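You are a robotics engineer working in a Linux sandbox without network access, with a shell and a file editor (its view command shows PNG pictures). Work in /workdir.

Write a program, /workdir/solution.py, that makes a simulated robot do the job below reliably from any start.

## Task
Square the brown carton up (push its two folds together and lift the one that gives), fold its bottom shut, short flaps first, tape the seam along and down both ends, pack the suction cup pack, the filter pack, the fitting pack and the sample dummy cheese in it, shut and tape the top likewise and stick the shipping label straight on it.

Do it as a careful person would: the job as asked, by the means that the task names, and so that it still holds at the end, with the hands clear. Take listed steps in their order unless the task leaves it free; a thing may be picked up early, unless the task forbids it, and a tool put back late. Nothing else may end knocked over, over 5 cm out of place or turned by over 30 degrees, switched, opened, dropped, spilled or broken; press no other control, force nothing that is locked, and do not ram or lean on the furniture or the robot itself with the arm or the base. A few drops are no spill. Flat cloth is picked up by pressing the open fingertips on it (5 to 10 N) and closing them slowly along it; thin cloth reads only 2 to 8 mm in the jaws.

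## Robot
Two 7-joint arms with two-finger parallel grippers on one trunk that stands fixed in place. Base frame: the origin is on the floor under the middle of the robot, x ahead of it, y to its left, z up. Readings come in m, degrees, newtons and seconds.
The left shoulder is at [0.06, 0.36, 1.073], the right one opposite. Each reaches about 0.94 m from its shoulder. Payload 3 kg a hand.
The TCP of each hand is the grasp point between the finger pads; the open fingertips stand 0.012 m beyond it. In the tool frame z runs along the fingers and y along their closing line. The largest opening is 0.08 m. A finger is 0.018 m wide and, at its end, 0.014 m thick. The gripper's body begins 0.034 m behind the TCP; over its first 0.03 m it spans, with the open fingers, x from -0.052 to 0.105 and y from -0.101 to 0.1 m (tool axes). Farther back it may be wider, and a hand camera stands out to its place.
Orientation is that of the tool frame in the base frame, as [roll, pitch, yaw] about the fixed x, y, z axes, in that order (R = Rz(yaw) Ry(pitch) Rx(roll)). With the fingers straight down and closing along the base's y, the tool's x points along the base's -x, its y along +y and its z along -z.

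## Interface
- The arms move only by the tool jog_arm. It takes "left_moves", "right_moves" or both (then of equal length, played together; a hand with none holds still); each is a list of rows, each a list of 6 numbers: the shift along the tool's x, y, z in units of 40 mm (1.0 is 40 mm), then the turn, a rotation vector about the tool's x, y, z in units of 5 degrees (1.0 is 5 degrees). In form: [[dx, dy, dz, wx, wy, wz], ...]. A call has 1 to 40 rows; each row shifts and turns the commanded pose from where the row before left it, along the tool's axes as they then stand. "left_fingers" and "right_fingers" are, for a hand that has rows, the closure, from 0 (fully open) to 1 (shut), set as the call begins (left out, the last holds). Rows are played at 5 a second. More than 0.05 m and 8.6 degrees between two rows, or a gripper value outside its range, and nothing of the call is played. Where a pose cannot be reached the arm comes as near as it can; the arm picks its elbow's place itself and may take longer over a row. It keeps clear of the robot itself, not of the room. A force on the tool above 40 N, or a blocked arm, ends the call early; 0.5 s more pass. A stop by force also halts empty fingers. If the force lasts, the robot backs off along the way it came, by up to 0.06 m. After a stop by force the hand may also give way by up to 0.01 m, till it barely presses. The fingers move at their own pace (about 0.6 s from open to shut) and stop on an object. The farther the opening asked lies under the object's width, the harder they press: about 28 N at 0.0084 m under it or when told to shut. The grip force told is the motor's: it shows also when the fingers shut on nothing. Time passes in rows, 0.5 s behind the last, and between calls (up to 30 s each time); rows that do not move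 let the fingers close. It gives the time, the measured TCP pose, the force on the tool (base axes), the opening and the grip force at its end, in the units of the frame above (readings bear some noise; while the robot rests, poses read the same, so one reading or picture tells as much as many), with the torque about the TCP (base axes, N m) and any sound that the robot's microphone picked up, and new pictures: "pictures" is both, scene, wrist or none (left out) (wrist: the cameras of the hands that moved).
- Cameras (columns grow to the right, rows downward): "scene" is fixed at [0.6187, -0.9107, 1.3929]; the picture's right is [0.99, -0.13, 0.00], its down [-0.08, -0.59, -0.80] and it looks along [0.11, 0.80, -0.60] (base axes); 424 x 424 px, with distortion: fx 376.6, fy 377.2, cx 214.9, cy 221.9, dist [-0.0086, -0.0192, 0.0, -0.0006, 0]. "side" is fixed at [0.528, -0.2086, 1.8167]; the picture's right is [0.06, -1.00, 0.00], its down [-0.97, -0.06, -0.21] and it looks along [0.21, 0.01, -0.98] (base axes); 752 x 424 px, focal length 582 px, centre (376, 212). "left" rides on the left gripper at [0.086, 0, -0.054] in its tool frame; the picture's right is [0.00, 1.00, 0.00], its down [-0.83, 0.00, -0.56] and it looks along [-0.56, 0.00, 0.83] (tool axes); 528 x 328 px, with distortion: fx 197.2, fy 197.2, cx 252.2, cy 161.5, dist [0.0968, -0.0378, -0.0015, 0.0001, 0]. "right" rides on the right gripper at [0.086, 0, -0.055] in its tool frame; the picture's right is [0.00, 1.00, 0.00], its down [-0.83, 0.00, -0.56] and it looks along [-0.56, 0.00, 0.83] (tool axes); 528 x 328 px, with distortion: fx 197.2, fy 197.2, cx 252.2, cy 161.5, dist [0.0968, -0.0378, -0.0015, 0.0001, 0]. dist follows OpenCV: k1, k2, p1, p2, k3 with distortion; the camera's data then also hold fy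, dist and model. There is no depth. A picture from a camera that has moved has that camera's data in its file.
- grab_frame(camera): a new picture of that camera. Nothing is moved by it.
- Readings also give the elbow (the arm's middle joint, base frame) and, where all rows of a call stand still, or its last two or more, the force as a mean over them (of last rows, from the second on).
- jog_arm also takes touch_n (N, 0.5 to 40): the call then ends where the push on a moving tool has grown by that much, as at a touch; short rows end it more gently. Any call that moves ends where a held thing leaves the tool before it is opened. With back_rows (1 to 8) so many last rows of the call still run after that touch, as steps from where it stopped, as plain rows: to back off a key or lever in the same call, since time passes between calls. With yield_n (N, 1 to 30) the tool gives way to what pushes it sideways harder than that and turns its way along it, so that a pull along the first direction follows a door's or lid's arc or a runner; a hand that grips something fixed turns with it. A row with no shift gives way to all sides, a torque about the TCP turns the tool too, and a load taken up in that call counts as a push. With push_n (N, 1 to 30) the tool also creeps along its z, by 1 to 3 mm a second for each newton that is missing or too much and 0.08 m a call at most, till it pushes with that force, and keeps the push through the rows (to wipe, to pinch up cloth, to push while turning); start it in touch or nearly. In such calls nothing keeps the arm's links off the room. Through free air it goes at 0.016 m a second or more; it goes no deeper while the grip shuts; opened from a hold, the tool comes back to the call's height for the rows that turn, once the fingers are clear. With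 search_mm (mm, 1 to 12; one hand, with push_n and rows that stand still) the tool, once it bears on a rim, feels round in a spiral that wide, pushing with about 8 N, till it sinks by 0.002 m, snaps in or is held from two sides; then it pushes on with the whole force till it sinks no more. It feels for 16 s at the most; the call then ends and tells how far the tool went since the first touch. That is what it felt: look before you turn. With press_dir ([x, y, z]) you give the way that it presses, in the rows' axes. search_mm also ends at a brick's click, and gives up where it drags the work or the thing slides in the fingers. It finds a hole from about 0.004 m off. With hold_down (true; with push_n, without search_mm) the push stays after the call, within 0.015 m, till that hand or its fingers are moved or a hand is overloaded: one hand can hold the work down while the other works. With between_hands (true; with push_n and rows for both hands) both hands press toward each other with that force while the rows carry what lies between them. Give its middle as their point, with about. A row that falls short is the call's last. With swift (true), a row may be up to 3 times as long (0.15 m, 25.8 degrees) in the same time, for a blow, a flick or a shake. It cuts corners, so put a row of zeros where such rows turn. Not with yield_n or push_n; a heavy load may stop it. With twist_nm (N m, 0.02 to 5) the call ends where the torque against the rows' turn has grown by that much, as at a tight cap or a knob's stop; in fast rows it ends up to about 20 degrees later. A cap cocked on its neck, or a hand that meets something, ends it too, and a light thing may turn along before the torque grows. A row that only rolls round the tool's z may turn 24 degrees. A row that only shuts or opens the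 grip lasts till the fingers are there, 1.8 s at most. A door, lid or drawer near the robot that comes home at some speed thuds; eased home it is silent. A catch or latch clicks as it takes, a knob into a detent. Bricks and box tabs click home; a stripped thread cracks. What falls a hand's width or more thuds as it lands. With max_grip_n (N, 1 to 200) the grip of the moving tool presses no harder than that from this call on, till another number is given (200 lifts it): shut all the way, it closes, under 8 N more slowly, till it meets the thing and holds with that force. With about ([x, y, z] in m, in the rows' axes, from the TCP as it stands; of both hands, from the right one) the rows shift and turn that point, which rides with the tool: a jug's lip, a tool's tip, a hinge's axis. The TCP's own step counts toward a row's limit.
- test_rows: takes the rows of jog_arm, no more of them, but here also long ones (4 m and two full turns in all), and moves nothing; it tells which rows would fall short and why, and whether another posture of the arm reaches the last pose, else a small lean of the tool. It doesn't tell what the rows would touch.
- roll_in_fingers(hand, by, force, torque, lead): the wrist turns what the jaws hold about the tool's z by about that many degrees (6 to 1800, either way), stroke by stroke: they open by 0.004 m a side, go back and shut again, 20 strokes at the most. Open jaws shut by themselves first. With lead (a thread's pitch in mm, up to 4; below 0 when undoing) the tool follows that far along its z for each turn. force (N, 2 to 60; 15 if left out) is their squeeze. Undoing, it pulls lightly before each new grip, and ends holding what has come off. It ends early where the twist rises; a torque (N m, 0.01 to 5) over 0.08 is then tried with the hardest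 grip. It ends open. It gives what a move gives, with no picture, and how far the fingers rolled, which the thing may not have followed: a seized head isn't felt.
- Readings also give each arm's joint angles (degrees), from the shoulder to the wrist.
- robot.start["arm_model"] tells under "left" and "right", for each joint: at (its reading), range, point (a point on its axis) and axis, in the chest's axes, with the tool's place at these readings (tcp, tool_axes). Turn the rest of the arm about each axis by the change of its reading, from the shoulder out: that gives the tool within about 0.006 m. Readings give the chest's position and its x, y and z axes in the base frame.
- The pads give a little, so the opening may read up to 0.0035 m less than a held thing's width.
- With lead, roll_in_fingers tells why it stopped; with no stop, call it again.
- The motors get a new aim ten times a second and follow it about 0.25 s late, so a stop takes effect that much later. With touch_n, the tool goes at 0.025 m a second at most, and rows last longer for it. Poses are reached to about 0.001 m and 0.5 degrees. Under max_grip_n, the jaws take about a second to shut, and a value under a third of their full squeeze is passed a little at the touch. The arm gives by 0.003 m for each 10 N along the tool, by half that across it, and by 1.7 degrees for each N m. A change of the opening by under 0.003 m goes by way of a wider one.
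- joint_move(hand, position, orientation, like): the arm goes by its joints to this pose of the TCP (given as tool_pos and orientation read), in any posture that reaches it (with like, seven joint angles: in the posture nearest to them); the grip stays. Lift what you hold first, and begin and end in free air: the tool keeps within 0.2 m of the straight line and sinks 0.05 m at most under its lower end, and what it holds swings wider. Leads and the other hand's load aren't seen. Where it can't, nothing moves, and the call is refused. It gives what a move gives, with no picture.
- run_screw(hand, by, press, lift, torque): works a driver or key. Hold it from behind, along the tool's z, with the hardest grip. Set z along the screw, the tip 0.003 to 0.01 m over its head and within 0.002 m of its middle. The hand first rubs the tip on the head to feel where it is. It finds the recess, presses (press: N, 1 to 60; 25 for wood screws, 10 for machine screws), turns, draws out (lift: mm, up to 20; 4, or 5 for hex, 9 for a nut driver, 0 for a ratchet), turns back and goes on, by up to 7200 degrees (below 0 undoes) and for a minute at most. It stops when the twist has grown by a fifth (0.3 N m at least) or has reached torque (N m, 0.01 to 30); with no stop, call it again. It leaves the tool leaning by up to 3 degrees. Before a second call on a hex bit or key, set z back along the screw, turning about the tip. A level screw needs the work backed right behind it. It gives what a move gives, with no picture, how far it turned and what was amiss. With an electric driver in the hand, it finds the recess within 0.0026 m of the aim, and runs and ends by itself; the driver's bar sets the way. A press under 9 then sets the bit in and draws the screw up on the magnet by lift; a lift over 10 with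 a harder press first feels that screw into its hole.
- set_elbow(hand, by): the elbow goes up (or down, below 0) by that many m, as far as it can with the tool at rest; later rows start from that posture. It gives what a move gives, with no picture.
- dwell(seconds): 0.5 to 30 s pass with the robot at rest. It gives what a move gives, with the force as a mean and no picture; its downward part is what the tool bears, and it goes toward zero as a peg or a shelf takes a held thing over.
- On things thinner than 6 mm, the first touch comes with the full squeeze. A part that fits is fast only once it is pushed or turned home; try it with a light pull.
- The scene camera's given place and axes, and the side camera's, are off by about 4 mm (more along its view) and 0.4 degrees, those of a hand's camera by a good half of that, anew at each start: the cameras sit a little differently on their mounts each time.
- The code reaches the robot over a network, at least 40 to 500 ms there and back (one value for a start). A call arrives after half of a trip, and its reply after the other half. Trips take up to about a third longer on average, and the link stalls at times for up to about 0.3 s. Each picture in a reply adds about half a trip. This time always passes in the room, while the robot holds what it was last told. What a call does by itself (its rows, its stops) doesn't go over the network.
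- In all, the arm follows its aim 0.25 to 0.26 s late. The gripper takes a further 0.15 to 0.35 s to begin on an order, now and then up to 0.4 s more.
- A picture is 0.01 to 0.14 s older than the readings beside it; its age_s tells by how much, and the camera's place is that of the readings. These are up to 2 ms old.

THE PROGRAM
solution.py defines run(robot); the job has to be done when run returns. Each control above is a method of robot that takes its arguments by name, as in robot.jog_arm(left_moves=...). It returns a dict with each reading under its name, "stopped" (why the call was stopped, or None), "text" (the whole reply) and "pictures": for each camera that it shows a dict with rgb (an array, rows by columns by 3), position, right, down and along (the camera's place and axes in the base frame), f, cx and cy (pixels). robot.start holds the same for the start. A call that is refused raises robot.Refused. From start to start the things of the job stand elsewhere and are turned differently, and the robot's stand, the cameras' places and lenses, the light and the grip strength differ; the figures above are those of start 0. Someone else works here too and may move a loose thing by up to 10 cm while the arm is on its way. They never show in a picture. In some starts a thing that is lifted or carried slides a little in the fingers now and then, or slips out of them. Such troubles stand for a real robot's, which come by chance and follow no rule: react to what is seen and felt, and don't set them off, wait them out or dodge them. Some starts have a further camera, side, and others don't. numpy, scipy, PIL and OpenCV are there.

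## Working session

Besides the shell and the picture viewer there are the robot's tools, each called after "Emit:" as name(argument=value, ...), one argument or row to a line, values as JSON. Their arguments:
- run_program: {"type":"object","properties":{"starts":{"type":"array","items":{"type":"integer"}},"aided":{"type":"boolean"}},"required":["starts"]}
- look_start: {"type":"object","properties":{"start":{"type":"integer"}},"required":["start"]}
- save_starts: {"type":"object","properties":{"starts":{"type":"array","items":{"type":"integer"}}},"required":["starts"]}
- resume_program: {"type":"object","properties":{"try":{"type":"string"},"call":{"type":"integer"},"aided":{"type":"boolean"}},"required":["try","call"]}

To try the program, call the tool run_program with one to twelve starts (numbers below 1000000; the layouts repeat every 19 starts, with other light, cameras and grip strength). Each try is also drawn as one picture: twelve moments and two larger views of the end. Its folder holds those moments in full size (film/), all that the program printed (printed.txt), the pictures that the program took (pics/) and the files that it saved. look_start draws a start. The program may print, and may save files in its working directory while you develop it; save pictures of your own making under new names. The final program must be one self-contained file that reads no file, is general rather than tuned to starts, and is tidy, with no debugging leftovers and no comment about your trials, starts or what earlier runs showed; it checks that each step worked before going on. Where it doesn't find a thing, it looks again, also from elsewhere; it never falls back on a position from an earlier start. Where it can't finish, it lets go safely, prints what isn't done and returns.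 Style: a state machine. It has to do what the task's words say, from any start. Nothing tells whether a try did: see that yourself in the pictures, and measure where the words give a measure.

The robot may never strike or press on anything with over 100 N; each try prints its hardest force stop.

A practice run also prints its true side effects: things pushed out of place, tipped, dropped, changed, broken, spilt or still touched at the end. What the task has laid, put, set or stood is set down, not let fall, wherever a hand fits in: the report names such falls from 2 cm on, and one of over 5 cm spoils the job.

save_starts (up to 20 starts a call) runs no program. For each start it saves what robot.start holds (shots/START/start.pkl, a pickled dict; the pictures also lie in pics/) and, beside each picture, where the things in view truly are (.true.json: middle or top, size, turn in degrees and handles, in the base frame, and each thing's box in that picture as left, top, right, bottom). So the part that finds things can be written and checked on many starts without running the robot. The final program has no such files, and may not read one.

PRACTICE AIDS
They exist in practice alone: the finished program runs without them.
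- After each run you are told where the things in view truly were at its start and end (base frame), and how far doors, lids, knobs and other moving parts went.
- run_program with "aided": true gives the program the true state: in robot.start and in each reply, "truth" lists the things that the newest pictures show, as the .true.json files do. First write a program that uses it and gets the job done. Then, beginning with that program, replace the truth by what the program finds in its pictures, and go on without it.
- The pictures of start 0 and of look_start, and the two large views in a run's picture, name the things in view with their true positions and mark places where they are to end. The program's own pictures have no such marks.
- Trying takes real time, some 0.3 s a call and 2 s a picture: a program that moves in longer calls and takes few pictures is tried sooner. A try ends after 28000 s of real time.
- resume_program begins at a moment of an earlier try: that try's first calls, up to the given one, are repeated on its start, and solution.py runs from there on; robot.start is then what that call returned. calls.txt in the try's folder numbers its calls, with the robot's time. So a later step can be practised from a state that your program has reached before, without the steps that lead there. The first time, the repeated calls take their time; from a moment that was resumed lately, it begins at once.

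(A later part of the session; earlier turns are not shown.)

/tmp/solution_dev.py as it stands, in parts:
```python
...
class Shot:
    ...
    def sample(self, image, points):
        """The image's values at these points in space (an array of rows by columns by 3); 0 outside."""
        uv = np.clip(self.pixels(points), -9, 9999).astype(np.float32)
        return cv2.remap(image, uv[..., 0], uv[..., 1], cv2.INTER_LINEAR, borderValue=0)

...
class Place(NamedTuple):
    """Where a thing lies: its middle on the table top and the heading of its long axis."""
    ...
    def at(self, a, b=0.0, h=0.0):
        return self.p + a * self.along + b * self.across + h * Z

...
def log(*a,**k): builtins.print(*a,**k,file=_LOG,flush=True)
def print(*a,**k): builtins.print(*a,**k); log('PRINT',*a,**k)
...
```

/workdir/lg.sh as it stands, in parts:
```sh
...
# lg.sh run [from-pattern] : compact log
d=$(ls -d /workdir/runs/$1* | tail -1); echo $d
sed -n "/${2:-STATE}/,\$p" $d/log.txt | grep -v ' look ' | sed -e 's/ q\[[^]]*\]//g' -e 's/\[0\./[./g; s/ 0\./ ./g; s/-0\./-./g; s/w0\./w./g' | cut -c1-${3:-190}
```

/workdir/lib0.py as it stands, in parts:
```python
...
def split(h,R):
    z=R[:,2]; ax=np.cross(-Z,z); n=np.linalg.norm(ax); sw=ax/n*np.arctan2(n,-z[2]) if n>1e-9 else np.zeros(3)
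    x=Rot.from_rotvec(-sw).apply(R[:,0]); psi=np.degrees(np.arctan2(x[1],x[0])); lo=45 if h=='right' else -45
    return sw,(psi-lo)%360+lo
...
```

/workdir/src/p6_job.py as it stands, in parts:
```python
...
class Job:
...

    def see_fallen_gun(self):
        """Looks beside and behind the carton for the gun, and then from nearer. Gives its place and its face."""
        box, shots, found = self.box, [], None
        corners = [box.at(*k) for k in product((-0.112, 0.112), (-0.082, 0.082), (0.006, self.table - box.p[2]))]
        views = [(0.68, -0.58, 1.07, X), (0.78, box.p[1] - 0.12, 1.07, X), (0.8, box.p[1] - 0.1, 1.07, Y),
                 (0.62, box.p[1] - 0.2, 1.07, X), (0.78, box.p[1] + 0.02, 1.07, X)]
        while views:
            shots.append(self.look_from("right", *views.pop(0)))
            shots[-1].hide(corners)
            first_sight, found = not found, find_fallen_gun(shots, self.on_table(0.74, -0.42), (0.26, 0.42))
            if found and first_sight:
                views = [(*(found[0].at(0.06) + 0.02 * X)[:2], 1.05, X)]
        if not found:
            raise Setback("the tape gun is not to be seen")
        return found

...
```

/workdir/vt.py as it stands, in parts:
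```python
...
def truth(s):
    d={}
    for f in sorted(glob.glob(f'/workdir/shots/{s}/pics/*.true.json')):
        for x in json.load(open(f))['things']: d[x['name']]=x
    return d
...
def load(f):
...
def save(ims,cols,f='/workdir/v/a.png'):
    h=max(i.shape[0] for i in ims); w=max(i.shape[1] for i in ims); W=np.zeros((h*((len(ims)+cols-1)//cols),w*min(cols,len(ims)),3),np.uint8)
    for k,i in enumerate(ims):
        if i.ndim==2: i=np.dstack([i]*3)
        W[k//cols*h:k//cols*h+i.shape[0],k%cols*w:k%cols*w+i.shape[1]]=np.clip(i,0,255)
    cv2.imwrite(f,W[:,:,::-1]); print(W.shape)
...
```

```bash
cd /workdir && sed -n 1,135p src/p5_plan.py; sed -n 185,222p src/p5_plan.py; sed -n 308,322p src/p5_plan.py
```

```text
# ---------------------------------------------------------------- planning room for the work

class Solid(NamedTuple):
    """An upright block that stands for something which the hands must keep off."""
    place: Place
    half: tuple
    top: float

    def gap(self, points):
        beside, above = self.place.outside(points, self.half), np.asarray(points)[..., 2] - self.top
        return np.hypot(np.maximum(beside, 0), np.maximum(above, 0)) + np.minimum(np.maximum(beside, above), 0)


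def block(place, a, b, top):
    """A solid that spans the ranges a and b in the axes of place."""
    return Solid(Place(place.at(np.mean(a), np.mean(b)), place.yaw), (np.ptp(a) / 2, np.ptp(b) / 2), top)


def footprint(place, a, b, pitch=0.01):
    """Points that cover the ranges a and b in the axes of place."""
    along, across = (np.linspace(*r, int(np.ceil(np.ptp(r) / pitch)) + 1) for r in (a, b))
    return (place.p + along[:, None, None] * place.along + across[None, :, None] * place.across).reshape(-1, 3)


def hand_points(pose, opening):
    """Points on the fingers, the gripper's body, its camera and the wrist."""
    finger = ((0.0, TIP), (0.014, TIP), (0.016, -0.01), (0.033, -0.034))
    points = [(x, s * (opening / 2 + y), z) for x in (-0.009, 0.009) for s in (1, -1) for y, z in finger]
    points += [(x, y, z) for x in (-0.032, 0.032) for y in np.linspace(-0.101, 0.101, 9) for z in (-0.034, -0.09)]
    points += [(x, y, z) for x in (-0.052, 0.06, 0.085, 0.105) for y in (-0.024, 0.024) for z in (-0.035, -0.07)]
    points += [(0.05 * cos(k), 0.05 * sin(k), z) for k in range(0, 360, 60) for z in (-0.13, -0.19)]
    return pose.p[..., None, :] + np.array(points) @ np.swapaxes(pose.R, -1, -2)


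class Grip(NamedTuple):
    """A way to hold an item: pinched at this width or, with no width, pressed on from above to be slid."""
    hand: str
    pose: Pose
    width: float

    @property
    def opening(self):
        return min(self.width + 0.022, OPENING) if self.width else 0.004

    @property
    def closure(self):
        return 1 - self.opening / OPENING

    def moved(self, old, new):
        """The same grip on the item when it lies at new instead of old."""
        return self._replace(pose=self.pose.turned(rot(Z, wrap(new.yaw - old.yaw, 180)), old.p).shifted(new.p - old.p))


class Site:
    """What is known of the table: its outline, what stands on it and where there is room."""

    MIDDLE, HALF, PITCH = (0.8, -0.25), (0.4, 0.8), 0.005
    SHEET = ((-0.18, 0.18), (-0.124, 0.124))

    def __init__(self, arms, table, shots, items, carton, gun, label):
        self.arms, self.table = arms, table
        self.items, self.carton, self.gun, self.label = items, carton, gun, label
        self.grid = level_grid((*self.MIDDLE, table), self.HALF, self.PITCH)
        wood = (np.max([s.sample(s.map("wood"), self.grid) for s in shots], axis=0) > 0.4).astype(np.uint8)
        wood = cv2.morphologyEx(wood, cv2.MORPH_OPEN, np.ones((3, 3), np.uint8))
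        _, labels, stats, _ = cv2.connectedComponentsWithStats(wood)
        top = np.zeros_like(wood)
        outline = cv2.convexHull(cv2.findNonZero((labels == 1 + stats[1:, cv2.CC_STAT_AREA].argmax()).astype(np.uint8)))
        cv2.fillConvexPoly(top, outline, 1)
        self.inset = self._distance(top)
        middle = np.abs(self.grid[:, 0, 1] + 0.2) < 0.15
        self.edge = float(np.median(self.grid[0, top[middle].argmax(axis=1), 0]))
        strange = (wood == 0) & (self.grid[..., 0] > self.edge + 0.25)
        for solid in self.fixed() + self.loose():
            strange &= solid.place.outside(self.grid, solid.half) > 0.035
        strange = cv2.morphologyEx(strange.astype(np.uint8), cv2.MORPH_OPEN, np.ones((7, 7), np.uint8))
        self.from_strange = self._distance(1 - strange) - self._distance(strange)

    def _distance(self, mask):
        return self.PITCH * cv2.distanceTransform(mask.astype(np.uint8), cv2.DIST_L2, 5)

    def _lookup(self, image, points):
        cell = np.round((np.asarray(points)[..., :2] - self.grid[0, 0, :2]) / self.PITCH).astype(int)
        return image[np.clip(cell[..., 1], 0, image.shape[0] - 1), np.clip(cell[..., 0], 0, image.shape[1] - 1)]

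    def fixed(self):
        """The label feeder and, unless it has fallen somewhere, the tape gun."""
        parts = [(self.label, (-0.036, 0.088), (-0.062, 0.062), 0.077), (self.label, (-0.058, 0), (-0.039, 0.039), 0.077),
                 (self.gun, (-0.062, 0.08), (-0.013, 0.013), 0.045), (self.gun, (0.078, 0.178), (-0.028, 0.082), 0.06),
                 (self.gun, (0.17, 0.25), (-0.048, 0.02), 0.06)]
        return [block(place, a, b, self.table + height) for place, a, b, height in parts if place]

    def loose(self, but=None):
        return [Solid(place, item.half, self.table + item.size[2]) for item, place in self.items.items() if item != but]

    def supposing(self, items):
        """The same site with just these items on it."""
        other = copy(self)
        other.items = items
        return other

    def shut_in(self, item, box):
        """Whether no hand could pinch this item beside the open carton when its turn comes."""
        left = {other: place for other, place in self.items.items() if ITEMS.index(other) >= ITEMS.index(item)}
        return not self.supposing(left).pinches(item, self.open_box(box))

    def open_box(self, box):
        """The upright carton with its long flaps spread."""
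        return [block(box, (-0.11, 0.11), (-0.146, 0.146), self.table + 0.145),
                block(box, (-0.11, 0.11), (-0.08, 0.08), self.table + 0.175)]

    def sheet(self):
        return [block(self.carton, *self.SHEET, self.table + 0.013)]

    def gap(self, points, solids):
        """How far these points are from the solids and from whatever else stands at the back of the table."""
        points = np.asarray(points)
        strange = self._lookup(self.from_strange, points) + 0.4 * np.maximum(points[..., 2] - self.table - 0.03, 0)
        return np.min([strange] + [solid.gap(points) for solid in solids], axis=0)

    def crowding(self, points, margin):
        return float(np.sum(np.maximum(margin - self.gap(points, self.fixed()), 0) ** 2)) * 1e4

    def room(self, hand, poses, opening, solids):
        """The hand's clearance in each of these poses; below 0 also where the arm can't reach it from above."""
        reached = np.minimum(self.arms.slack(hand, poses), self.arms.slack(hand, poses.up(0.09))) > 0
        reached &= self.arms.roll_margin(hand, poses) > 14
        points = hand_points(Pose(poses.p[reached], poses.R[reached]), opening)
        gaps = np.minimum(self.gap(points, self.fixed() + solids), 4 * (points[..., 2] - self.table - 0.002))
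        room = np.full(len(reached), -1.0)
        room[reached] = gaps.min(axis=-1, initial=1.0) - 0.005
        return room

    def work_spot(self):
    def _ranked(self, options, solids):
        """The grips that fit out of these (cost, grip), best first."""
        ranked = []
        for hand, opening in sorted({(grip.hand, grip.opening) for _, grip in options}):
            group = [(cost, grip) for cost, grip in options if (grip.hand, grip.opening) == (hand, opening)]
            poses = stack([grip.pose for _, grip in group])
            rooms, margins = self.room(hand, poses, opening, solids), self.arms.roll_margin(hand, poses)
            ranked += [(cost - 1500 * min(room, 0.012) - 0.05 * min(margin, 90), grip)
                       for (cost, grip), room, margin in zip(group, rooms, margins) if room > 0]
        return [grip for _, grip in sorted(ranked, key=lambda pair: pair[0])]

    def pinches(self, item, solids):
        """Ways for either hand to pinch an item where it lies."""
        place, options = self.items[item], []
        if item.on_end:
            return []
        for turn in range(0, 360, 20) if item.round else (0, 180) if item.size[0] > 0.065 else (0, 180, 90, 270):
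            lengthwise = not item.round and turn % 180 == 90
            way = heading(place.yaw + turn)
            for lean in (0, 10, -10, 18, -18, -26, -34, -42):
                for depth in (0.02, 0.013):
                    for aside in (0,) if item.round or lengthwise else (0, 0.012, -0.012):
                        pose = pointing(place.at(0, 0, item.size[2] - depth) + aside * way, way, 90 - lean)
                        cost = abs(lean) + 25 * lengthwise + 600 * abs(aside) - 800 * depth
                        options += [(cost, Grip(hand, pose, item.size[0 if lengthwise else 1])) for hand in HANDS]
        return self._ranked(options, self.loose(item) + solids)

    def presses(self, top, solids, hands=HANDS):
        """Ways for these hands to set a corner of their fingertips on this point of a thing's top."""
        options = []
        for lean, toward in [(0, 0)] + [(lean, toward) for lean in (12, 22, 32) for toward in range(0, 360, 30)]:
            for spin in range(0, 360, 30):
                R = rot(heading(toward), lean) @ frame(-Z, heading(spin))
                corner = np.array([*(-np.clip(10 * R[2, :2], -1, 1) * (0.009, 0.016)), TIP])
                options += [(lean, Grip(hand, Pose(top - R @ corner, R), 0.0)) for hand in hands]
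        return self._ranked(options, solids)

    def _packing_poses(self, item, spots, yaws):
    def gun_slide(self, gun, face, goal, solids):
        """A press on a fallen gun's head, and the hand's way that slides it past the carton to where it can be had."""
        def handy(spot):
            place = Place(spot - 0.09 * gun.along, gun.yaw)
            on_table = self._lookup(self.inset, [place.at(0.03), place.at(0.17)]).min() > 0.04
            return on_table and self.gun_turn(place, face, goal, solids, 0.012)

        spots = sorted(level_grid(goal, (0.12, 0.09), 0.03).reshape(-1, 3), key=lambda spot: norm(spot - goal))
        step = next(filter(handy, spots), goal) - gun.at(0.09)
        for grip in self.presses(gun.at(0.13, 0.02 * face, 0.058), solids, ["right"]):
            way = [grip.pose.shifted(f * step[1] * Y + max(3 * f - 2, 0) * step[0] * X) for f in np.linspace(0, 1, 7)]
            if self.room("right", stack(way), grip.opening, solids).min() > 0:
                return grip, way
        raise Setback("the right hand can't get at the fallen tape gun")
```

```bash
cd /workdir && sed -n 1,68p src/p2_shot.py | grep -v '^$'; sed -n 93,130p src/p2_shot.py; sed -n 44,76p src/p3_find.py; sed -n 199,235p src/p3_find.py
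```

```text
# ---------------------------------------------------------------- pictures
def level_grid(centre, half, pitch):
    """Points of a level grid, x growing along its rows and y along its columns."""
    xs, ys = (pitch * np.arange(-round(h / pitch), round(h / pitch) + 1) for h in half)
    return np.asarray(centre, float) + xs[None, :, None] * X + ys[:, None, None] * Y
class Shot:
    """A picture from a hand's camera, white-balanced on the wooden table top."""
    WOOD = np.array([200.0, 152.0, 95.0])
    # log(red / green), log(blue / green) and how far they may stray
    TINTS = {"wood": (0.27, -0.45, 0.17), "plain": (0.0, -0.06, 0.25), "green": (-0.55, -0.4, 0.42),
             "blue": (-0.42, 0.42, 0.42), "orange": (0.56, -1.1, 0.42)}
    # The camera's drawn place and axes in the tool frame, and the outline (right, down; mm) that it would see
    # of an open finger's black pad at PAD_DEPTH.
    PLACE, AXES = np.array([0.0857, 0.0, -0.0546]), np.array([[0, 1, 0], [-0.827, 0, -0.562], [-0.562, 0, 0.827]])
    PAD = np.array([(48.3, 26.9), (37.9, 27.1), (37.4, 29.0), (37.9, 30.9), (36.3, 31.5), (35.8, 34.6), (36.4, 40.2),
                    (39.2, 42.6), (38.4, 44.7), (40.5, 51.0), (49.1, 51.3), (54.8, 40.9), (56.0, 40.7)])
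    PAD_DEPTH = 0.095
    def __init__(self, picture, tool, mount=(0.0, 0.0, 0.0)):
        """mount: how far the camera sits from its drawn place, along its own axes."""
        self.mount = np.asarray(mount, float)
        self.eye = tool.p + tool.R @ (self.PLACE + self.mount @ self.AXES)
        self.axes = np.array([picture[k] for k in ("right", "down", "along")], float)
        self.focal = np.array([picture["f"], picture.get("fy", picture["f"])], float)
        self.centre = np.array([picture["cx"], picture["cy"]], float) - 0.5
        self.distortion = list(picture.get("dist", [0.0] * 5))
        self.rgb = np.asarray(picture["rgb"], np.float32)
        self.seen = self._beside_fingers()
        self.colour = self.rgb
        self._maps = {}
    def _lens(self, local):
        depth = np.maximum(local[..., 2], 1e-3)
        x, y = local[..., 0] / depth, local[..., 1] / depth
        k1, k2, p1, p2, k3 = self.distortion
        r = np.minimum(x * x + y * y, 2.6)
        radial = 1 + k1 * r + k2 * r * r + k3 * r ** 3
        bent = [x * radial + 2 * p1 * x * y + p2 * (r + 2 * x * x), y * radial + p1 * (r + 2 * y * y) + 2 * p2 * x * y]
        return np.stack(bent, -1) * self.focal + self.centre
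    def pixels(self, points):
        return self._lens((np.asarray(points, float) - self.eye) @ self.axes.T)
    def _beside_fingers(self):
        """1 where the picture is not hidden by the hand's own open fingers."""
        seen = np.ones(self.rgb.shape[:2], np.float32)
        outlines = [[(0.036, 0.015), (0.058, 0.015), (0.036, -0.012), (0.062, -0.012)],
                    [(0.04, -0.005), (0.06, -0.005), (0.05, -0.05), (0.1, -0.05)]]
        for side in (1, -1):
            for outline in outlines:
                corners = np.array([(x, side * y, z) for x in (-0.012, 0.012) for y, z in outline])
                pixels = self._lens((corners - self.PLACE) @ self.AXES.T - self.mount)
                cv2.fillConvexPoly(seen, cv2.convexHull(np.round(pixels).astype(np.int32)), 0)
        return seen
    def hide(self, corners):
        """Blanks out the convex thing that has these corners."""
        cv2.fillConvexPoly(self.seen, cv2.convexHull(np.round(self.pixels(corners)).astype(np.int32)), 0)
        self._maps = {}
    def _pad(self, side, mount):
        return self._lens(np.column_stack([self.PAD * (side, 1) / 1000, [self.PAD_DEPTH] * len(self.PAD)]) - mount)
        return mount

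    def sample(self, image, points):
        """The image's values at these points in space (an array of rows by columns by 3); 0 outside."""
        uv = np.clip(self.pixels(points), -9, 9999).astype(np.float32)
        return cv2.remap(image, uv[..., 0], uv[..., 1], cv2.INTER_LINEAR, borderValue=0)

    def wood(self, table):
        """The colour that this picture gives the table top."""
        points = level_grid((0.74, -0.23, table), (0.16, 0.47), 0.005)
        rgb = self.sample(self.rgb, points)[self.sample(self.seen, points) > 0.99]
        warm = (rgb[:, 0] > 1.05 * rgb[:, 1]) & (rgb[:, 1] > 1.15 * rgb[:, 2]) & (rgb[:, 1] > 50)
        return np.median(rgb[warm], axis=0) if warm.sum() > 200 else self.WOOD

    def balance(self, wood):
        self.colour = self.rgb * (self.WOOD / wood).astype(np.float32)
        return self

    def map(self, name):
        """How much, from 0 to 1, each pixel is of this kind."""
        if name not in self._maps:
            logs = np.log(cv2.GaussianBlur(self.colour, (0, 0), 0.5) + 4)
            grey = logs.mean(axis=2)
            if name in self.TINTS:
                red, blue, spread = self.TINTS[name]
                stray = np.hypot(logs[..., 0] - logs[..., 1] - red, logs[..., 2] - logs[..., 1] - blue)
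                kind = np.exp(-(stray / spread) ** 4) * np.clip((grey - np.log(22)) / 0.5, 0, 1)
            elif name == "white":
                kind = self.map("plain") * np.clip((np.exp(grey) - 70) / 90, 0, 1)
            elif name == "black":
                kind = np.clip((110 - np.exp(logs[..., 0])) / 40, 0, 1) * (1 - self.map("wood"))
            else:
                around = cv2.morphologyEx(grey, cv2.MORPH_CLOSE, np.ones((9, 9), np.uint8))
                on_card = np.clip(3 * cv2.blur(self.map("wood"), (17, 17)) - 1.2, 0, 1)
                kind = np.clip((around - grey - 0.06) / 0.4, 0, 1) * on_card
            self._maps[name] = (kind * self.seen).astype(np.float32)
        return self._maps[name]

class Pattern(NamedTuple):
    """How a thing looks from above: draw gives (kind of pixel, weight, shape) for its parts."""
    height: float
    reach: float
    yaws: tuple
    least: float
    draw: object

    def _best(self, shot, centre, half, pitch, yaws):
        rim = round(self.reach / pitch) * pitch
        half = [round(h / pitch) * pitch for h in half]
        grid, views, scores = level_grid(centre + self.height * Z, np.add(half, rim), pitch), {}, []
        for yaw in yaws:
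            kernels = {}
            for kind, weight, shape in self.draw(Stencil(self.reach, pitch, yaw)):
                kernels[kind] = kernels.get(kind, 0) + weight * shape / shape.sum()
            for kind in kernels.keys() - views.keys():
                views[kind] = shot.sample(shot.map(kind), grid)
            score = sum(cv2.matchTemplate(views[kind], kernel.astype(np.float32), cv2.TM_CCORR)
                        for kind, kernel in kernels.items())
            _, top, _, (column, row) = cv2.minMaxLoc(score)
            scores.append(Place(centre + (column * pitch - half[0]) * X + (row * pitch - half[1]) * Y, yaw, top))
        return max(scores, key=lambda place: place.score)

    def find(self, shots, centre, half, yaws=None):
        """The best match in these pictures within half (x, y) of centre, or None."""
        first, last, step = yaws or self.yaws
        coarse = [(self._best(shot, centre, half, 0.003, np.arange(first, last + 1e-6, step)), shot) for shot in shots]
        place, shot = max(coarse, key=lambda pair: pair[0].score)
        spread = np.linspace(-step, step, 13) if last > first else [0]
        place = self._best(shot, place.p, (0.007, 0.007), 0.001, place.yaw + np.array(spread))
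        return place if place.score >= self.least else None

def draw_label_on_feeder(s):
    return draw_label(s) + [("black", 0.3, s.box(0.047, 0.052, 0.02) - s.box(0.047, 0.04, 0.02))]


def draw_label_end(s):
    paper = s.box(0.028, 0.038)
    margin, around = paper - s.box(0.028, 0.031, -0.007), s.box(0.032, 0.046, 0.004) - paper
    return [("white", 0.2, paper), ("white", 0.5, margin), ("white", -0.6, around)]


def draw_hub(s):
    hub, roll = s.disc(0.037), s.disc(0.053) - s.disc(0.039)
    return [("blue", 0.55, hub), ("blue", -0.5, roll), ("orange", 0.45, roll)]


def draw_head(s):
    return [("orange", 1.0, s.disc(0.058))]


def draw_handle(s):
    handle = s.box(0.058, 0.012)
    return [("blue", 1.0, handle), ("blue", -0.8, s.box(0.07, 0.03, -0.012) - s.box(0.06, 0.012, -0.002))]


ITEMS = (Pack("suction cup pack", (0.075, 0.046, 0.036), "green", 0.01),
         Pack("filter pack", (0.062, 0.042, 0.040), "blue", 0.011),
         Pack("fitting pack", (0.070, 0.044, 0.028), "orange", 0.015),
         Cheese("sample dummy cheese"))
FLAT_CARTON = Pattern(0.011, 0.21, (-170, -10, 4), 0.98, draw_flat_carton)
LABEL = Pattern(0.075, 0.09, (-80, 80, 8), 0.5, draw_label_on_feeder)
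LABEL_END = Pattern(0.008, 0.065, (-32, 32, 4), 0.33, draw_label_end)
STUCK_LABEL = Pattern(0.003, 0.085, (-90, 84, 6), 0.35, draw_label)
HUB = Pattern(0.056, 0.055, (0, 0, 1), 0.45, draw_hub)
HEAD = Pattern(0.045, 0.06, (0, 0, 1), 0.12, draw_head)
HANDLE = Pattern(0.04, 0.09, (-60, 60, 6), 0.4, draw_handle)
```

```bash
cd /workdir && rm -f v/a.png; python3 - <<'E'
exec(open('/workdir/vt.py').read())
ims=[]
fs=['063_start116/shot_196_left']+[f[14:-4] for f in sorted(glob.glob('/workdir/runs/063_start116/shot_2*'))[1:3]]
for f in fs:
    S=load('/workdir/runs/'+f+'.pkl'); ims.append(S.colour.clip(0,255).astype(np.uint8)[::-1,::-1]); print(f,S.caller)
for d in ['058_start114','055_start93','056_start99','056_start100','057_start96','057_start97','057_start102','056_start101','056_start102']:
    fs=[f for f in sorted(glob.glob(f'/workdir/runs/{d}/shot_*right.pkl')) if 'see_fallen_gun' in pickle.load(open(f,'rb'))['caller']]
    print(d,[f[-13:-10] for f in fs][:8])
    if len(fs)>1:
        S=load(fs[1]); ims.append(np.ascontiguousarray(S.colour.clip(0,255).astype(np.uint8)[::-1,::-1])); cv2.putText(ims[-1],d,(4,16),0,.5,(0,0,0),1)
save(ims,3)
E
```

```text
063_start116/shot_196_left ['g', 'pack', 'shift_item', 'hover', 'look']
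063_start116/shot_209_left ['g', 'pack', 'shift_item', 'hover', 'look']
063_start116/shot_211_left ['g', 'pack', 'shift_item', 'hover', 'look']
058_start114 ['141', '143', '145', '147', '149', '156', '158', '160']
055_start93 []
056_start99 ['114', '116', '118', '120', '122', '129', '131', '133']
056_start100 ['152', '154', '156', '158', '160', '167', '169', '171']
057_start96 ['154', '156', '164', '166', '174', '176', '184', '186']
057_start97 ['119', '121', '123', '125', '133', '135', '137', '139']
057_start102 ['125', '127', '138', '140', '151', '153', '164', '166']
056_start101 ['137', '139', '141', '151', '153', '155', '157', '167']
056_start102 ['162', '164', '174', '176', '178', '188', '190', '200']
(1312, 1584, 3)
```

View /workdir/v/a.png

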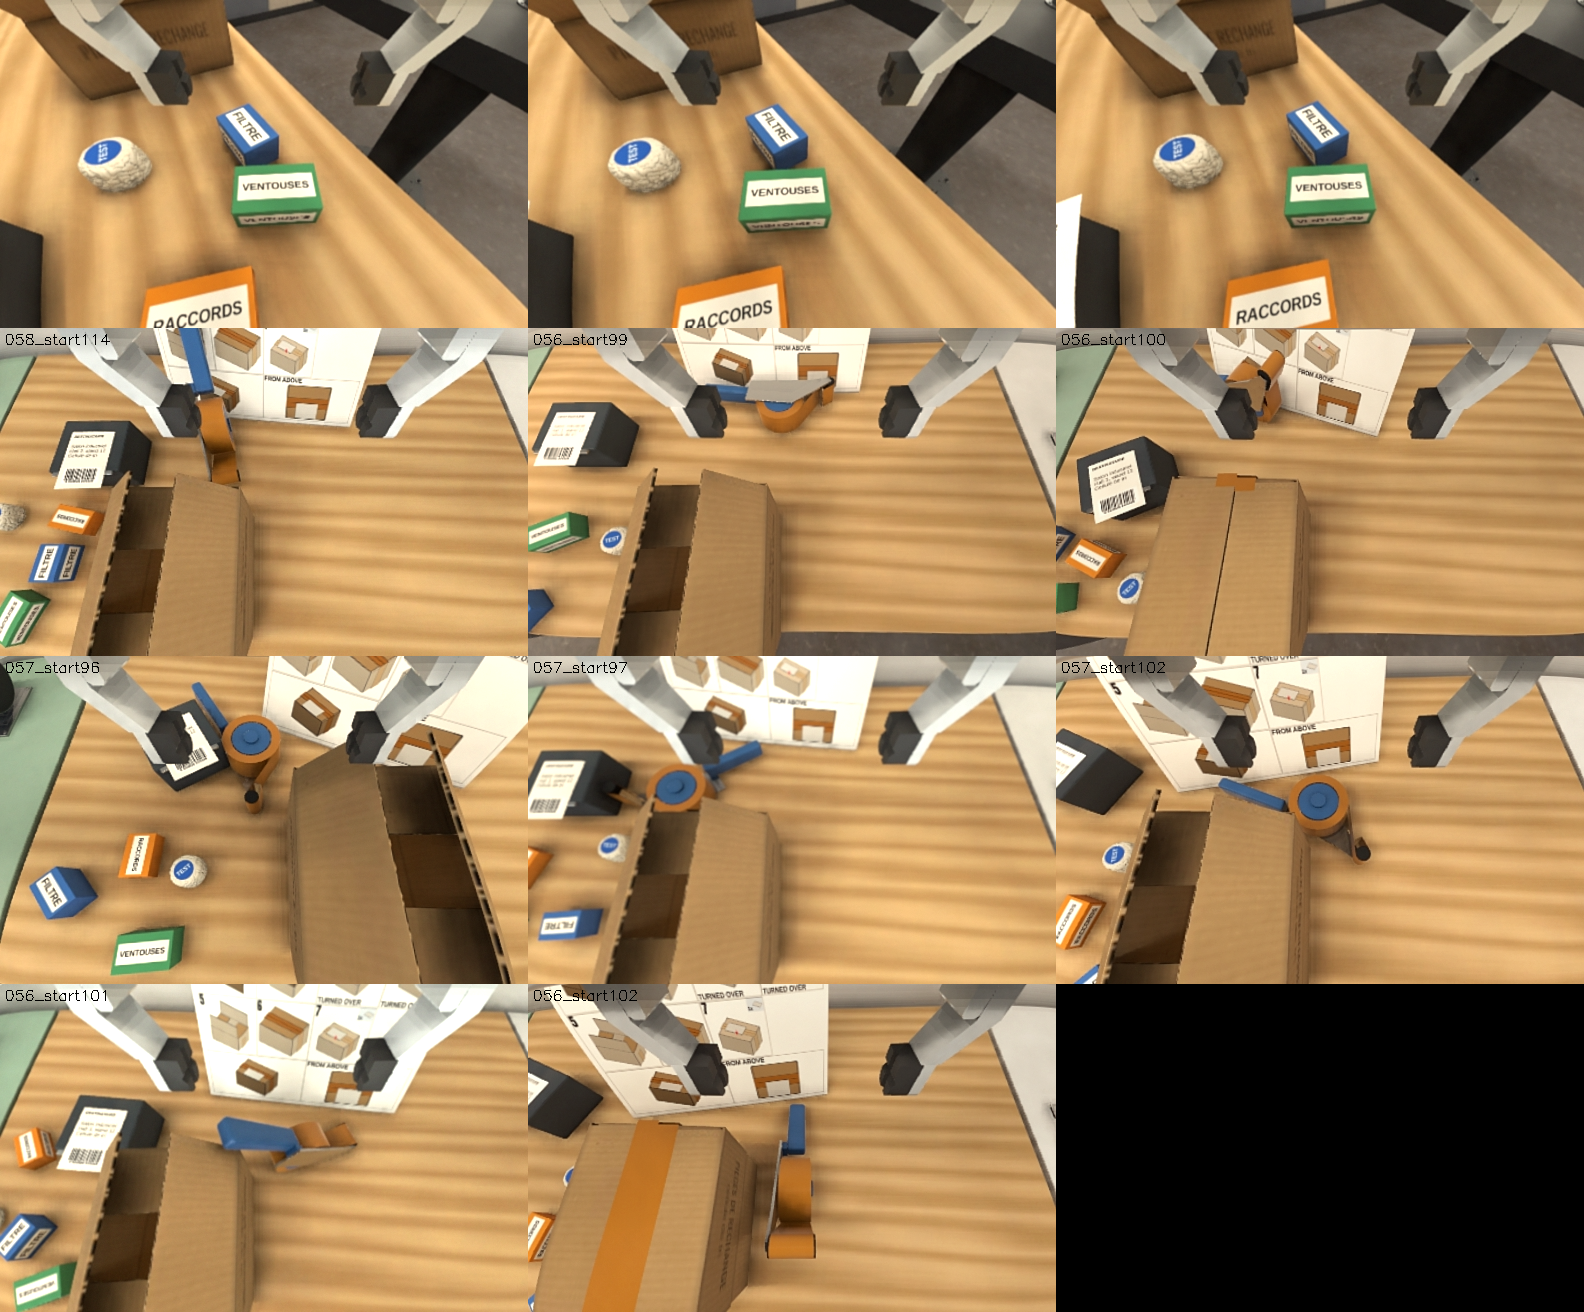

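```bash
cd /workdir && python3 - <<'E'
import glob,re
n=0
for d in sorted(glob.glob('runs/0[456]*_start*')):
    r=d[5:8]
    if r in('056','057') or int(r)<51: continue
    try: L=open(d+'/log.txt').read().splitlines()
    except: continue
    st=None; held=False
    for i,l in enumerate(L):
        if l.startswith('STATE'):
            st=l.split()[1]
            if st.startswith('tape_near_half'): n+=1
        m=re.match(r'# (\d+) (\w+):\d+ t=(\d+) R\[([^\]]*)\] F\[[^\]]*\] w([\d.]+) g(\d+)',l)
        if m and st and re.match('take_gun|aim_gun|tape_|shift_hold|cut_tape|return_gun',st):
            w,g=float(m[5]),int(m[6]); now=0.017<w<0.026 and g>8
            if held and not now and w<0.0235: print(d[5:],st,m[2],m[4],'w',w,'g',g,'thud' if 'thud' in l else '', '| end:',[x for x in L if x.startswith('PRINT')][-1][6:30], 'fetch' if any('STATE fetch' in x for x in L[i:]) else '')
            held=now
print(n)
E
```

```text
055_start102 take_gun take_gun 0.694 -0.608 0.875 w 0.0 g 19  | end: The job is done. 
055_start102 take_gun take_gun 0.672 -0.623 0.878 w 0.0002 g 20  | end: The job is done. 
055_start91 aim_gun_top aim_gun 0.717 -0.461 0.927 w 0.0001 g 16  | end: The job is done. 
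055_start93 take_gun take_gun 0.759 -0.560 0.837 w 0.0 g 29  | end: Not done: shut and tape  
055_start93 tape_far_half tape_far_half 0.799 -0.220 1.139 w 0.0 g 22 thud | end: Not done: shut and tape  
055_start97 aim_gun aim_gun 0.671 -0.479 0.922 w 0.0 g 16  | end: The job is done. 
055_start97 return_gun_top return_gun 0.682 -0.613 0.859 w 0.0001 g 18  | end: The job is done. 
055_start98 aim_gun_top aim_gun 0.674 -0.583 0.903 w 0.0 g 33  | end: The job is done. 
058_start103 aim_gun aim_gun 0.758 -0.358 1.011 w 0.0004 g 34  | end: The job is done. fetch
058_start103 aim_gun_top aim_gun 0.684 -0.506 0.920 w 0.0001 g 32  | end: The job is done. 
058_start107 return_gun return_gun 0.683 -0.623 0.858 w 0.0 g 29 thud | end: The job is done. 
058_start113 aim_gun_top aim_gun 0.673 -0.460 0.951 w 0.0 g 24  | end: The job is done. 
058_start114 aim_gun aim_gun 0.670 -0.412 0.950 w 0.0001 g 18  | end: Not done: shut and tape  fetch
058_start114 aim_gun roller_touch 0.838 -0.205 1.076 w 0.0229 g 0 thud | end: Not done: shut and tape  fetch
063_start118 aim_gun_top aim_gun 0.706 -0.490 0.916 w 0.0 g 22  | end: The job is done. 
063_start119 return_gun return_gun 0.678 -0.375 1.015 w 0.0003 g 25 thud | end: Not done: pack the sucti fetch
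143
```

```bash
cd /workdir && grep -H "fallen gun" runs/05[678]*/log.txt runs/063*/log.txt | grep -v "None None" | awk -F: '{k=$1; if(c[k]++<2 ) print}' | sed 's/runs.//; s/.log.txt//' | cut -c1-210; sed -n 1,113p src/dev1.py | grep -n "fallen" ; sed -n 1,48p src/dev0.py
```

```text
056_start101:    fallen gun None ([[0.789, -0.347, 0.908]], -68.0, 90)
056_start101:    fallen gun (array([ 0.86 , -0.276]), -102, -1) ([[0.789, -0.347, 0.908]], -68.0, 90)
056_start102:    fallen gun (array([ 0.791, -0.356]), -169, -1) ([[0.865, -0.354, 0.772]], 180.0, 90)
056_start102:    fallen gun (array([ 0.859, -0.356]), 179, -1) ([[0.865, -0.354, 0.772]], 180.0, 90)
056_start91:    fallen gun (array([ 0.962, -0.165]), -134, -1) ([[0.957, -0.164, 0.772]], -134.0, 90)
056_start91:    fallen gun (array([ 0.954, -0.171]), -121, -1) ([[0.957, -0.164, 0.772]], -134.0, 90)
056_start93:    fallen gun None ([[0.926, -0.266, 0.761]], -107.0, 176)
056_start93:    fallen gun (array([ 0.92 , -0.261]), -107, -1) ([[0.926, -0.266, 0.761]], -107.0, 176)
056_start94:    fallen gun (array([ 0.659, -0.345]), 13, -1) ([[0.659, -0.342, 0.761]], 11.0, 176)
056_start94:    fallen gun (array([ 0.659, -0.345]), 13, -1) ([[0.659, -0.342, 0.761]], 11.0, 176)
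056_start96:    fallen gun None ([[0.898, -0.294, 0.761]], -114.0, 176)
056_start96:    fallen gun (array([ 0.895, -0.288]), -112, -1) None
056_start97:    fallen gun (array([ 0.982, -0.458]), -157, -1) ([[0.98, -0.461, 0.761]], -157.0, 176)
056_start97:    fallen gun (array([ 0.98 , -0.456]), -156, -1) ([[0.98, -0.461, 0.761]], -157.0, 176)
056_start98:    fallen gun (array([ 0.968, -0.167]), -118, -1) None
056_start98:    fallen gun (array([ 0.965, -0.163]), -120, -1) None
057_start100:    fallen gun (array([ 0.797, -0.4  ]), -149, -1) ([[0.795, -0.401, 0.761]], -149.0, 176)
057_start100:    fallen gun (array([ 0.798, -0.398]), -148, -1) ([[0.795, -0.401, 0.761]], -149.0, 176)
057_start102:    fallen gun (array([ 0.855, -0.258]), -99, -1) None
057_start102:    fallen gun (array([ 0.855, -0.258]), -99, -1) None
057_start91:    fallen gun None ([[0.582, -0.307, 0.772]], -10.0, 90)
057_start91:    fallen gun (array([ 0.601, -0.312]), -8, -1) ([[0.582, -0.307, 0.772]], -10.0, 90)
057_start93:    fallen gun None ([[0.59, -0.315, 0.772]], -5.0, 90)
057_start93:    fallen gun (array([ 0.602, -0.316]), -8, -1) ([[0.59, -0.315, 0.772]], -5.0, 90)
057_start94:    fallen gun None ([[0.9, -0.334, 0.761]], -139.0, 176)
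057_start94:    fallen gun (array([ 0.898, -0.331]), -137, -1) ([[0.9, -0.334, 0.761]], -139.0, 176)
057_start95:    fallen gun (array([ 0.699, -0.549]), 153, -1) ([[0.697, -0.548, 0.761]], 154.0, 176)
057_start95:    fallen gun (array([ 0.699, -0.549]), 153, -1) ([[0.697, -0.548, 0.761]], 154.0, 176)
057_start96:    fallen gun (array([ 0.965, -0.002]), -151, -1) None
057_start96:    fallen gun (array([ 0.965, -0.002]), -151, -1) None
057_start97:    fallen gun (array([ 0.9726, -0.1825]), 123, 1) None
057_start97:    fallen gun (array([ 0.9726, -0.1825]), 123, 1) None
057_start98:    fallen gun (array([ 0.897 , -0.6361]), 91, 1) ([[0.903, -0.638, 0.769]], 88.0, 0)
057_start98:    fallen gun (array([ 0.897 , -0.6351]), 91, 1) ([[0.903, -0.638, 0.769]], 88.0, 0)
057_start99:    fallen gun None ([[0.857, -0.352, 0.761]], -137.0, 176)
057_start99:    fallen gun (array([ 0.857, -0.346]), -136, -1) ([[0.857, -0.352, 0.761]], -137.0, 176)
058_start103:    fallen gun (array([ 0.707, -0.395]), 43, -1) None
058_start103:    fallen gun (array([ 0.707, -0.395]), 43, -1) None
063_start119:    fallen gun (array([ 0.894, -0.291]), -155, -1) None
063_start119:    fallen gun (array([ 0.894, -0.291]), -155, -1) None
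27:_orig_fallen=find_fallen_gun
28:def find_fallen_gun(*a):
29:    r=_orig_fallen(*a); t=SPY[0].fresh.get('blue tape gun')
30:    log('    fallen gun',r and (r[0].p[:2],round(wrap(r[0].yaw)),r[1]),t and (t.get('handles'),t['yaw'],t['tilt'])); return r

# ======== dev shim
import builtins, pickle, base64, time as _time, traceback
_LOG=open('log.txt','w')
np.set_printoptions(precision=4, suppress=True, linewidth=200)
def log(*a,**k): builtins.print(*a,**k,file=_LOG,flush=True)
def print(*a,**k): builtins.print(*a,**k); log('PRINT',*a,**k)
TRUTH={}
class Spy:
    def __init__(s,r):
        s.r=r; s.start=r.start; s.Refused=r.Refused; s.n=0; s.fresh={}; s.note(r.start); s.pic=0
    def note(s,o):
        t=o.get('truth')
        if t:
            s.fresh={x['name']:x for x in (t['things'] if isinstance(t,dict) else t)}; TRUTH.update(s.fresh)
    def __getattr__(s,name):
        f=getattr(s.r,name)
        def call(**k):
            s.n+=1
            try: o=f(**k)
            except s.r.Refused as e:
                log('#',s.n+BASE,name,'REFUSED',e); raise
            s.note(o)
            if name=='grab_frame':
                p=dict(o['pictures'][k['camera']]); p['truth']=s.fresh if o.get('truth') else {}
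                p['rgb']=cv2.imencode('.png',np.ascontiguousarray(p['rgb']))[1]
                p['caller']=[f.name for f in traceback.extract_stack()[-6:-1]]
                h=k['camera']
                if h in HANDS and getattr(s,'job',None):
                    p['tool']=tuple(s.job.arms.pose(h)); p['extra']={'box':s.job.box and tuple(s.job.box),'state':s.state}
                    if h in s.job.mount: p['mount']=s.job.mount[h]; p['wood']=s.job.wood[h]
                pickle.dump(p,open('shot_%03d_%s.pkl'%(s.n+BASE,k['camera']),'wb'))
                log('#',s.n+BASE,'look',k['camera'],p['caller'][-3:-1]); return o
            if 'time' not in o: return o
            hs=[h for h in HANDS if h+'_moves' in k or k.get('hand')==h] or HANDS
            who=[f for f in traceback.extract_stack()[:-1] if f.name not in ('move','go','grip','press','swing_to','call')][-1]
            out=f"# {s.n+BASE} {who.name}:{who.lineno} t={o['time']:.0f}"
            for h in hs:
                out+=' %s[%.3f %.3f %.3f] F[%.1f %.1f %.1f] w%.4f g%.0f q[%s]'%(h[0].upper(),*o[h+'_tool_pos'],*o[h+'_contact_force'],o[h+'_grip_width'],o[h+'_grasp_force'],' '.join('%.0f'%q for q in o[h+'_joint angles']))
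            for l in o['text'].split('\n'):
                if l.startswith('heard') or 'out of reach' in l: out+=' >>'+l[:200]
            if o['stopped']: out+=' STOP '+('touch' if 'as was asked' in o['stopped'] else o['stopped'][:150])
            log(out); return o
        return call
BASE=0
def angles(arms,cam='scene'):
    arms.robot.fresh={}; arms.robot.grab_frame(camera=cam); new=arms.robot.fresh; c=new.get('brown carton',{})
    log('    truth',c.get('centre'),c.get('yaw'),c.get('tilt'),*sorted(''.join(w[0] for w in k.split()[2:4])+'='+str(round(v['now'])) for k,v in new.items() if 'now' in v))
```

```bash
cd /workdir && cat > /tmp/fg.py <<'E'
exec(open('/workdir/vt.py').read())
def fallen_sets(runs=('056','057','058','063')):
    out={}
    for r in runs:
        for d in sorted(glob.glob(f'/workdir/runs/{r}_start*')):
            cur=[]; sets=[]
            for f in sorted(glob.glob(d+'/shot_*right.pkl')):
                if 'see_fallen_gun' in pickle.load(open(f,'rb'))['caller']: cur.append(f)
                elif cur: sets.append(cur); cur=[]
            if cur: sets.append(cur)
            if sets: out[d[14:].replace('_start','/')]=sets
    return out
E
rm -f v/a.png; cat /tmp/fg.py - > /tmp/x.py <<'E'
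F=fallen_sets(); pickle.dump(F,open('/tmp/fsets.pkl','wb'))
print({k:[len(s) for s in v] for k,v in F.items()})
ims=[]
for k,h,fc in (('056/94',.054,-1),('057/95',.054,-1),('057/98',.056,1),('057/98',.035,1)):
    S=load(F[k][0][-1]); t=S.truth['blue tape gun']; print(t)
    g=Place(np.array([*t['handles'][0][:2],.74]),t['yaw'])
    P=np.array([[g.at(a,b*fc,h) for a in np.arange(-.08,.27,.0005)] for b in np.arange(.1,-.07,-.0005)])
    im=np.ascontiguousarray(S.sample(S.colour,P).clip(0,255).astype(np.uint8))
    for a in range(-50,270,50): cv2.line(im,((a+80)*2,0),((a+80)*2,339),(255,255,255),1); cv2.putText(im,str(a),((a+80)*2,12),0,.4,(0,0,0))
    for b in (-50,0,50): cv2.line(im,(0,(100-b)*2),(700,(100-b)*2),(255,255,255),1)
    ims.append(im)
save(ims,2)
E
python3 - < /tmp/x.py
```

```text
{'056/100': [5, 5, 5, 5, 5, 5], '056/101': [3, 4, 2, 2, 2, 2, 2, 3, 3, 2], '056/102': [2, 3, 2, 3, 2, 2, 2, 2, 2, 2, 5, 5, 5, 5], '056/91': [3, 2, 2, 2], '056/93': [3, 2, 2, 2, 2], '056/94': [2, 2, 2], '056/96': [3, 2, 2, 2, 2, 2, 2, 2, 2, 2, 2, 2, 2, 2], '056/97': [2, 2, 2, 2, 2, 2, 2, 2, 2, 2, 2, 2, 2, 2], '056/98': [2, 2, 2, 2], '056/99': [5, 5, 5, 5, 5, 5, 5], '057/100': [2, 2, 2, 2], '057/102': [2, 2, 2, 2], '057/91': [3, 2, 2, 2, 2, 2, 2, 2, 2, 2, 2, 2], '057/93': [3, 2], '057/94': [3, 2, 2], '057/95': [2, 2], '057/96': [2, 2, 2, 2], '057/97': [4, 4, 4, 4], '057/98': [2, 2, 2], '057/99': [3, 2, 2], '058/103': [2, 2, 2], '058/114': [5, 5, 5, 5], '063/119': [3, 3, 3, 3, 3, 3, 3, 3, 3, 3, 3]}
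{'name': 'blue tape gun', 'centre': [0.754, -0.341, 0.767], 'size': [0.307, 0.125, 0.058], 'yaw': 11.0, 'tilt': 176, 'foot_top_z': [0.727, 0.808], 'handles': [[0.659, -0.342, 0.761]]}
{'name': 'blue tape gun', 'centre': [0.622, -0.491, 0.767], 'size': [0.307, 0.125, 0.058], 'yaw': 154.0, 'tilt': 176, 'foot_top_z': [0.727, 0.808], 'handles': [[0.697, -0.548, 0.761]]}
{'name': 'blue tape gun', 'centre': [0.888, -0.544, 0.769], 'size': [0.307, 0.125, 0.058], 'yaw': 88.0, 'tilt': 0, 'foot_top_z': [0.74, 0.798], 'handles': [[0.903, -0.638, 0.769]]}
{'name': 'blue tape gun', 'centre': [0.888, -0.544, 0.769], 'size': [0.307, 0.125, 0.058], 'yaw': 88.0, 'tilt': 0, 'foot_top_z': [0.74, 0.798], 'handles': [[0.903, -0.638, 0.769]]}
(680, 1400, 3)
```

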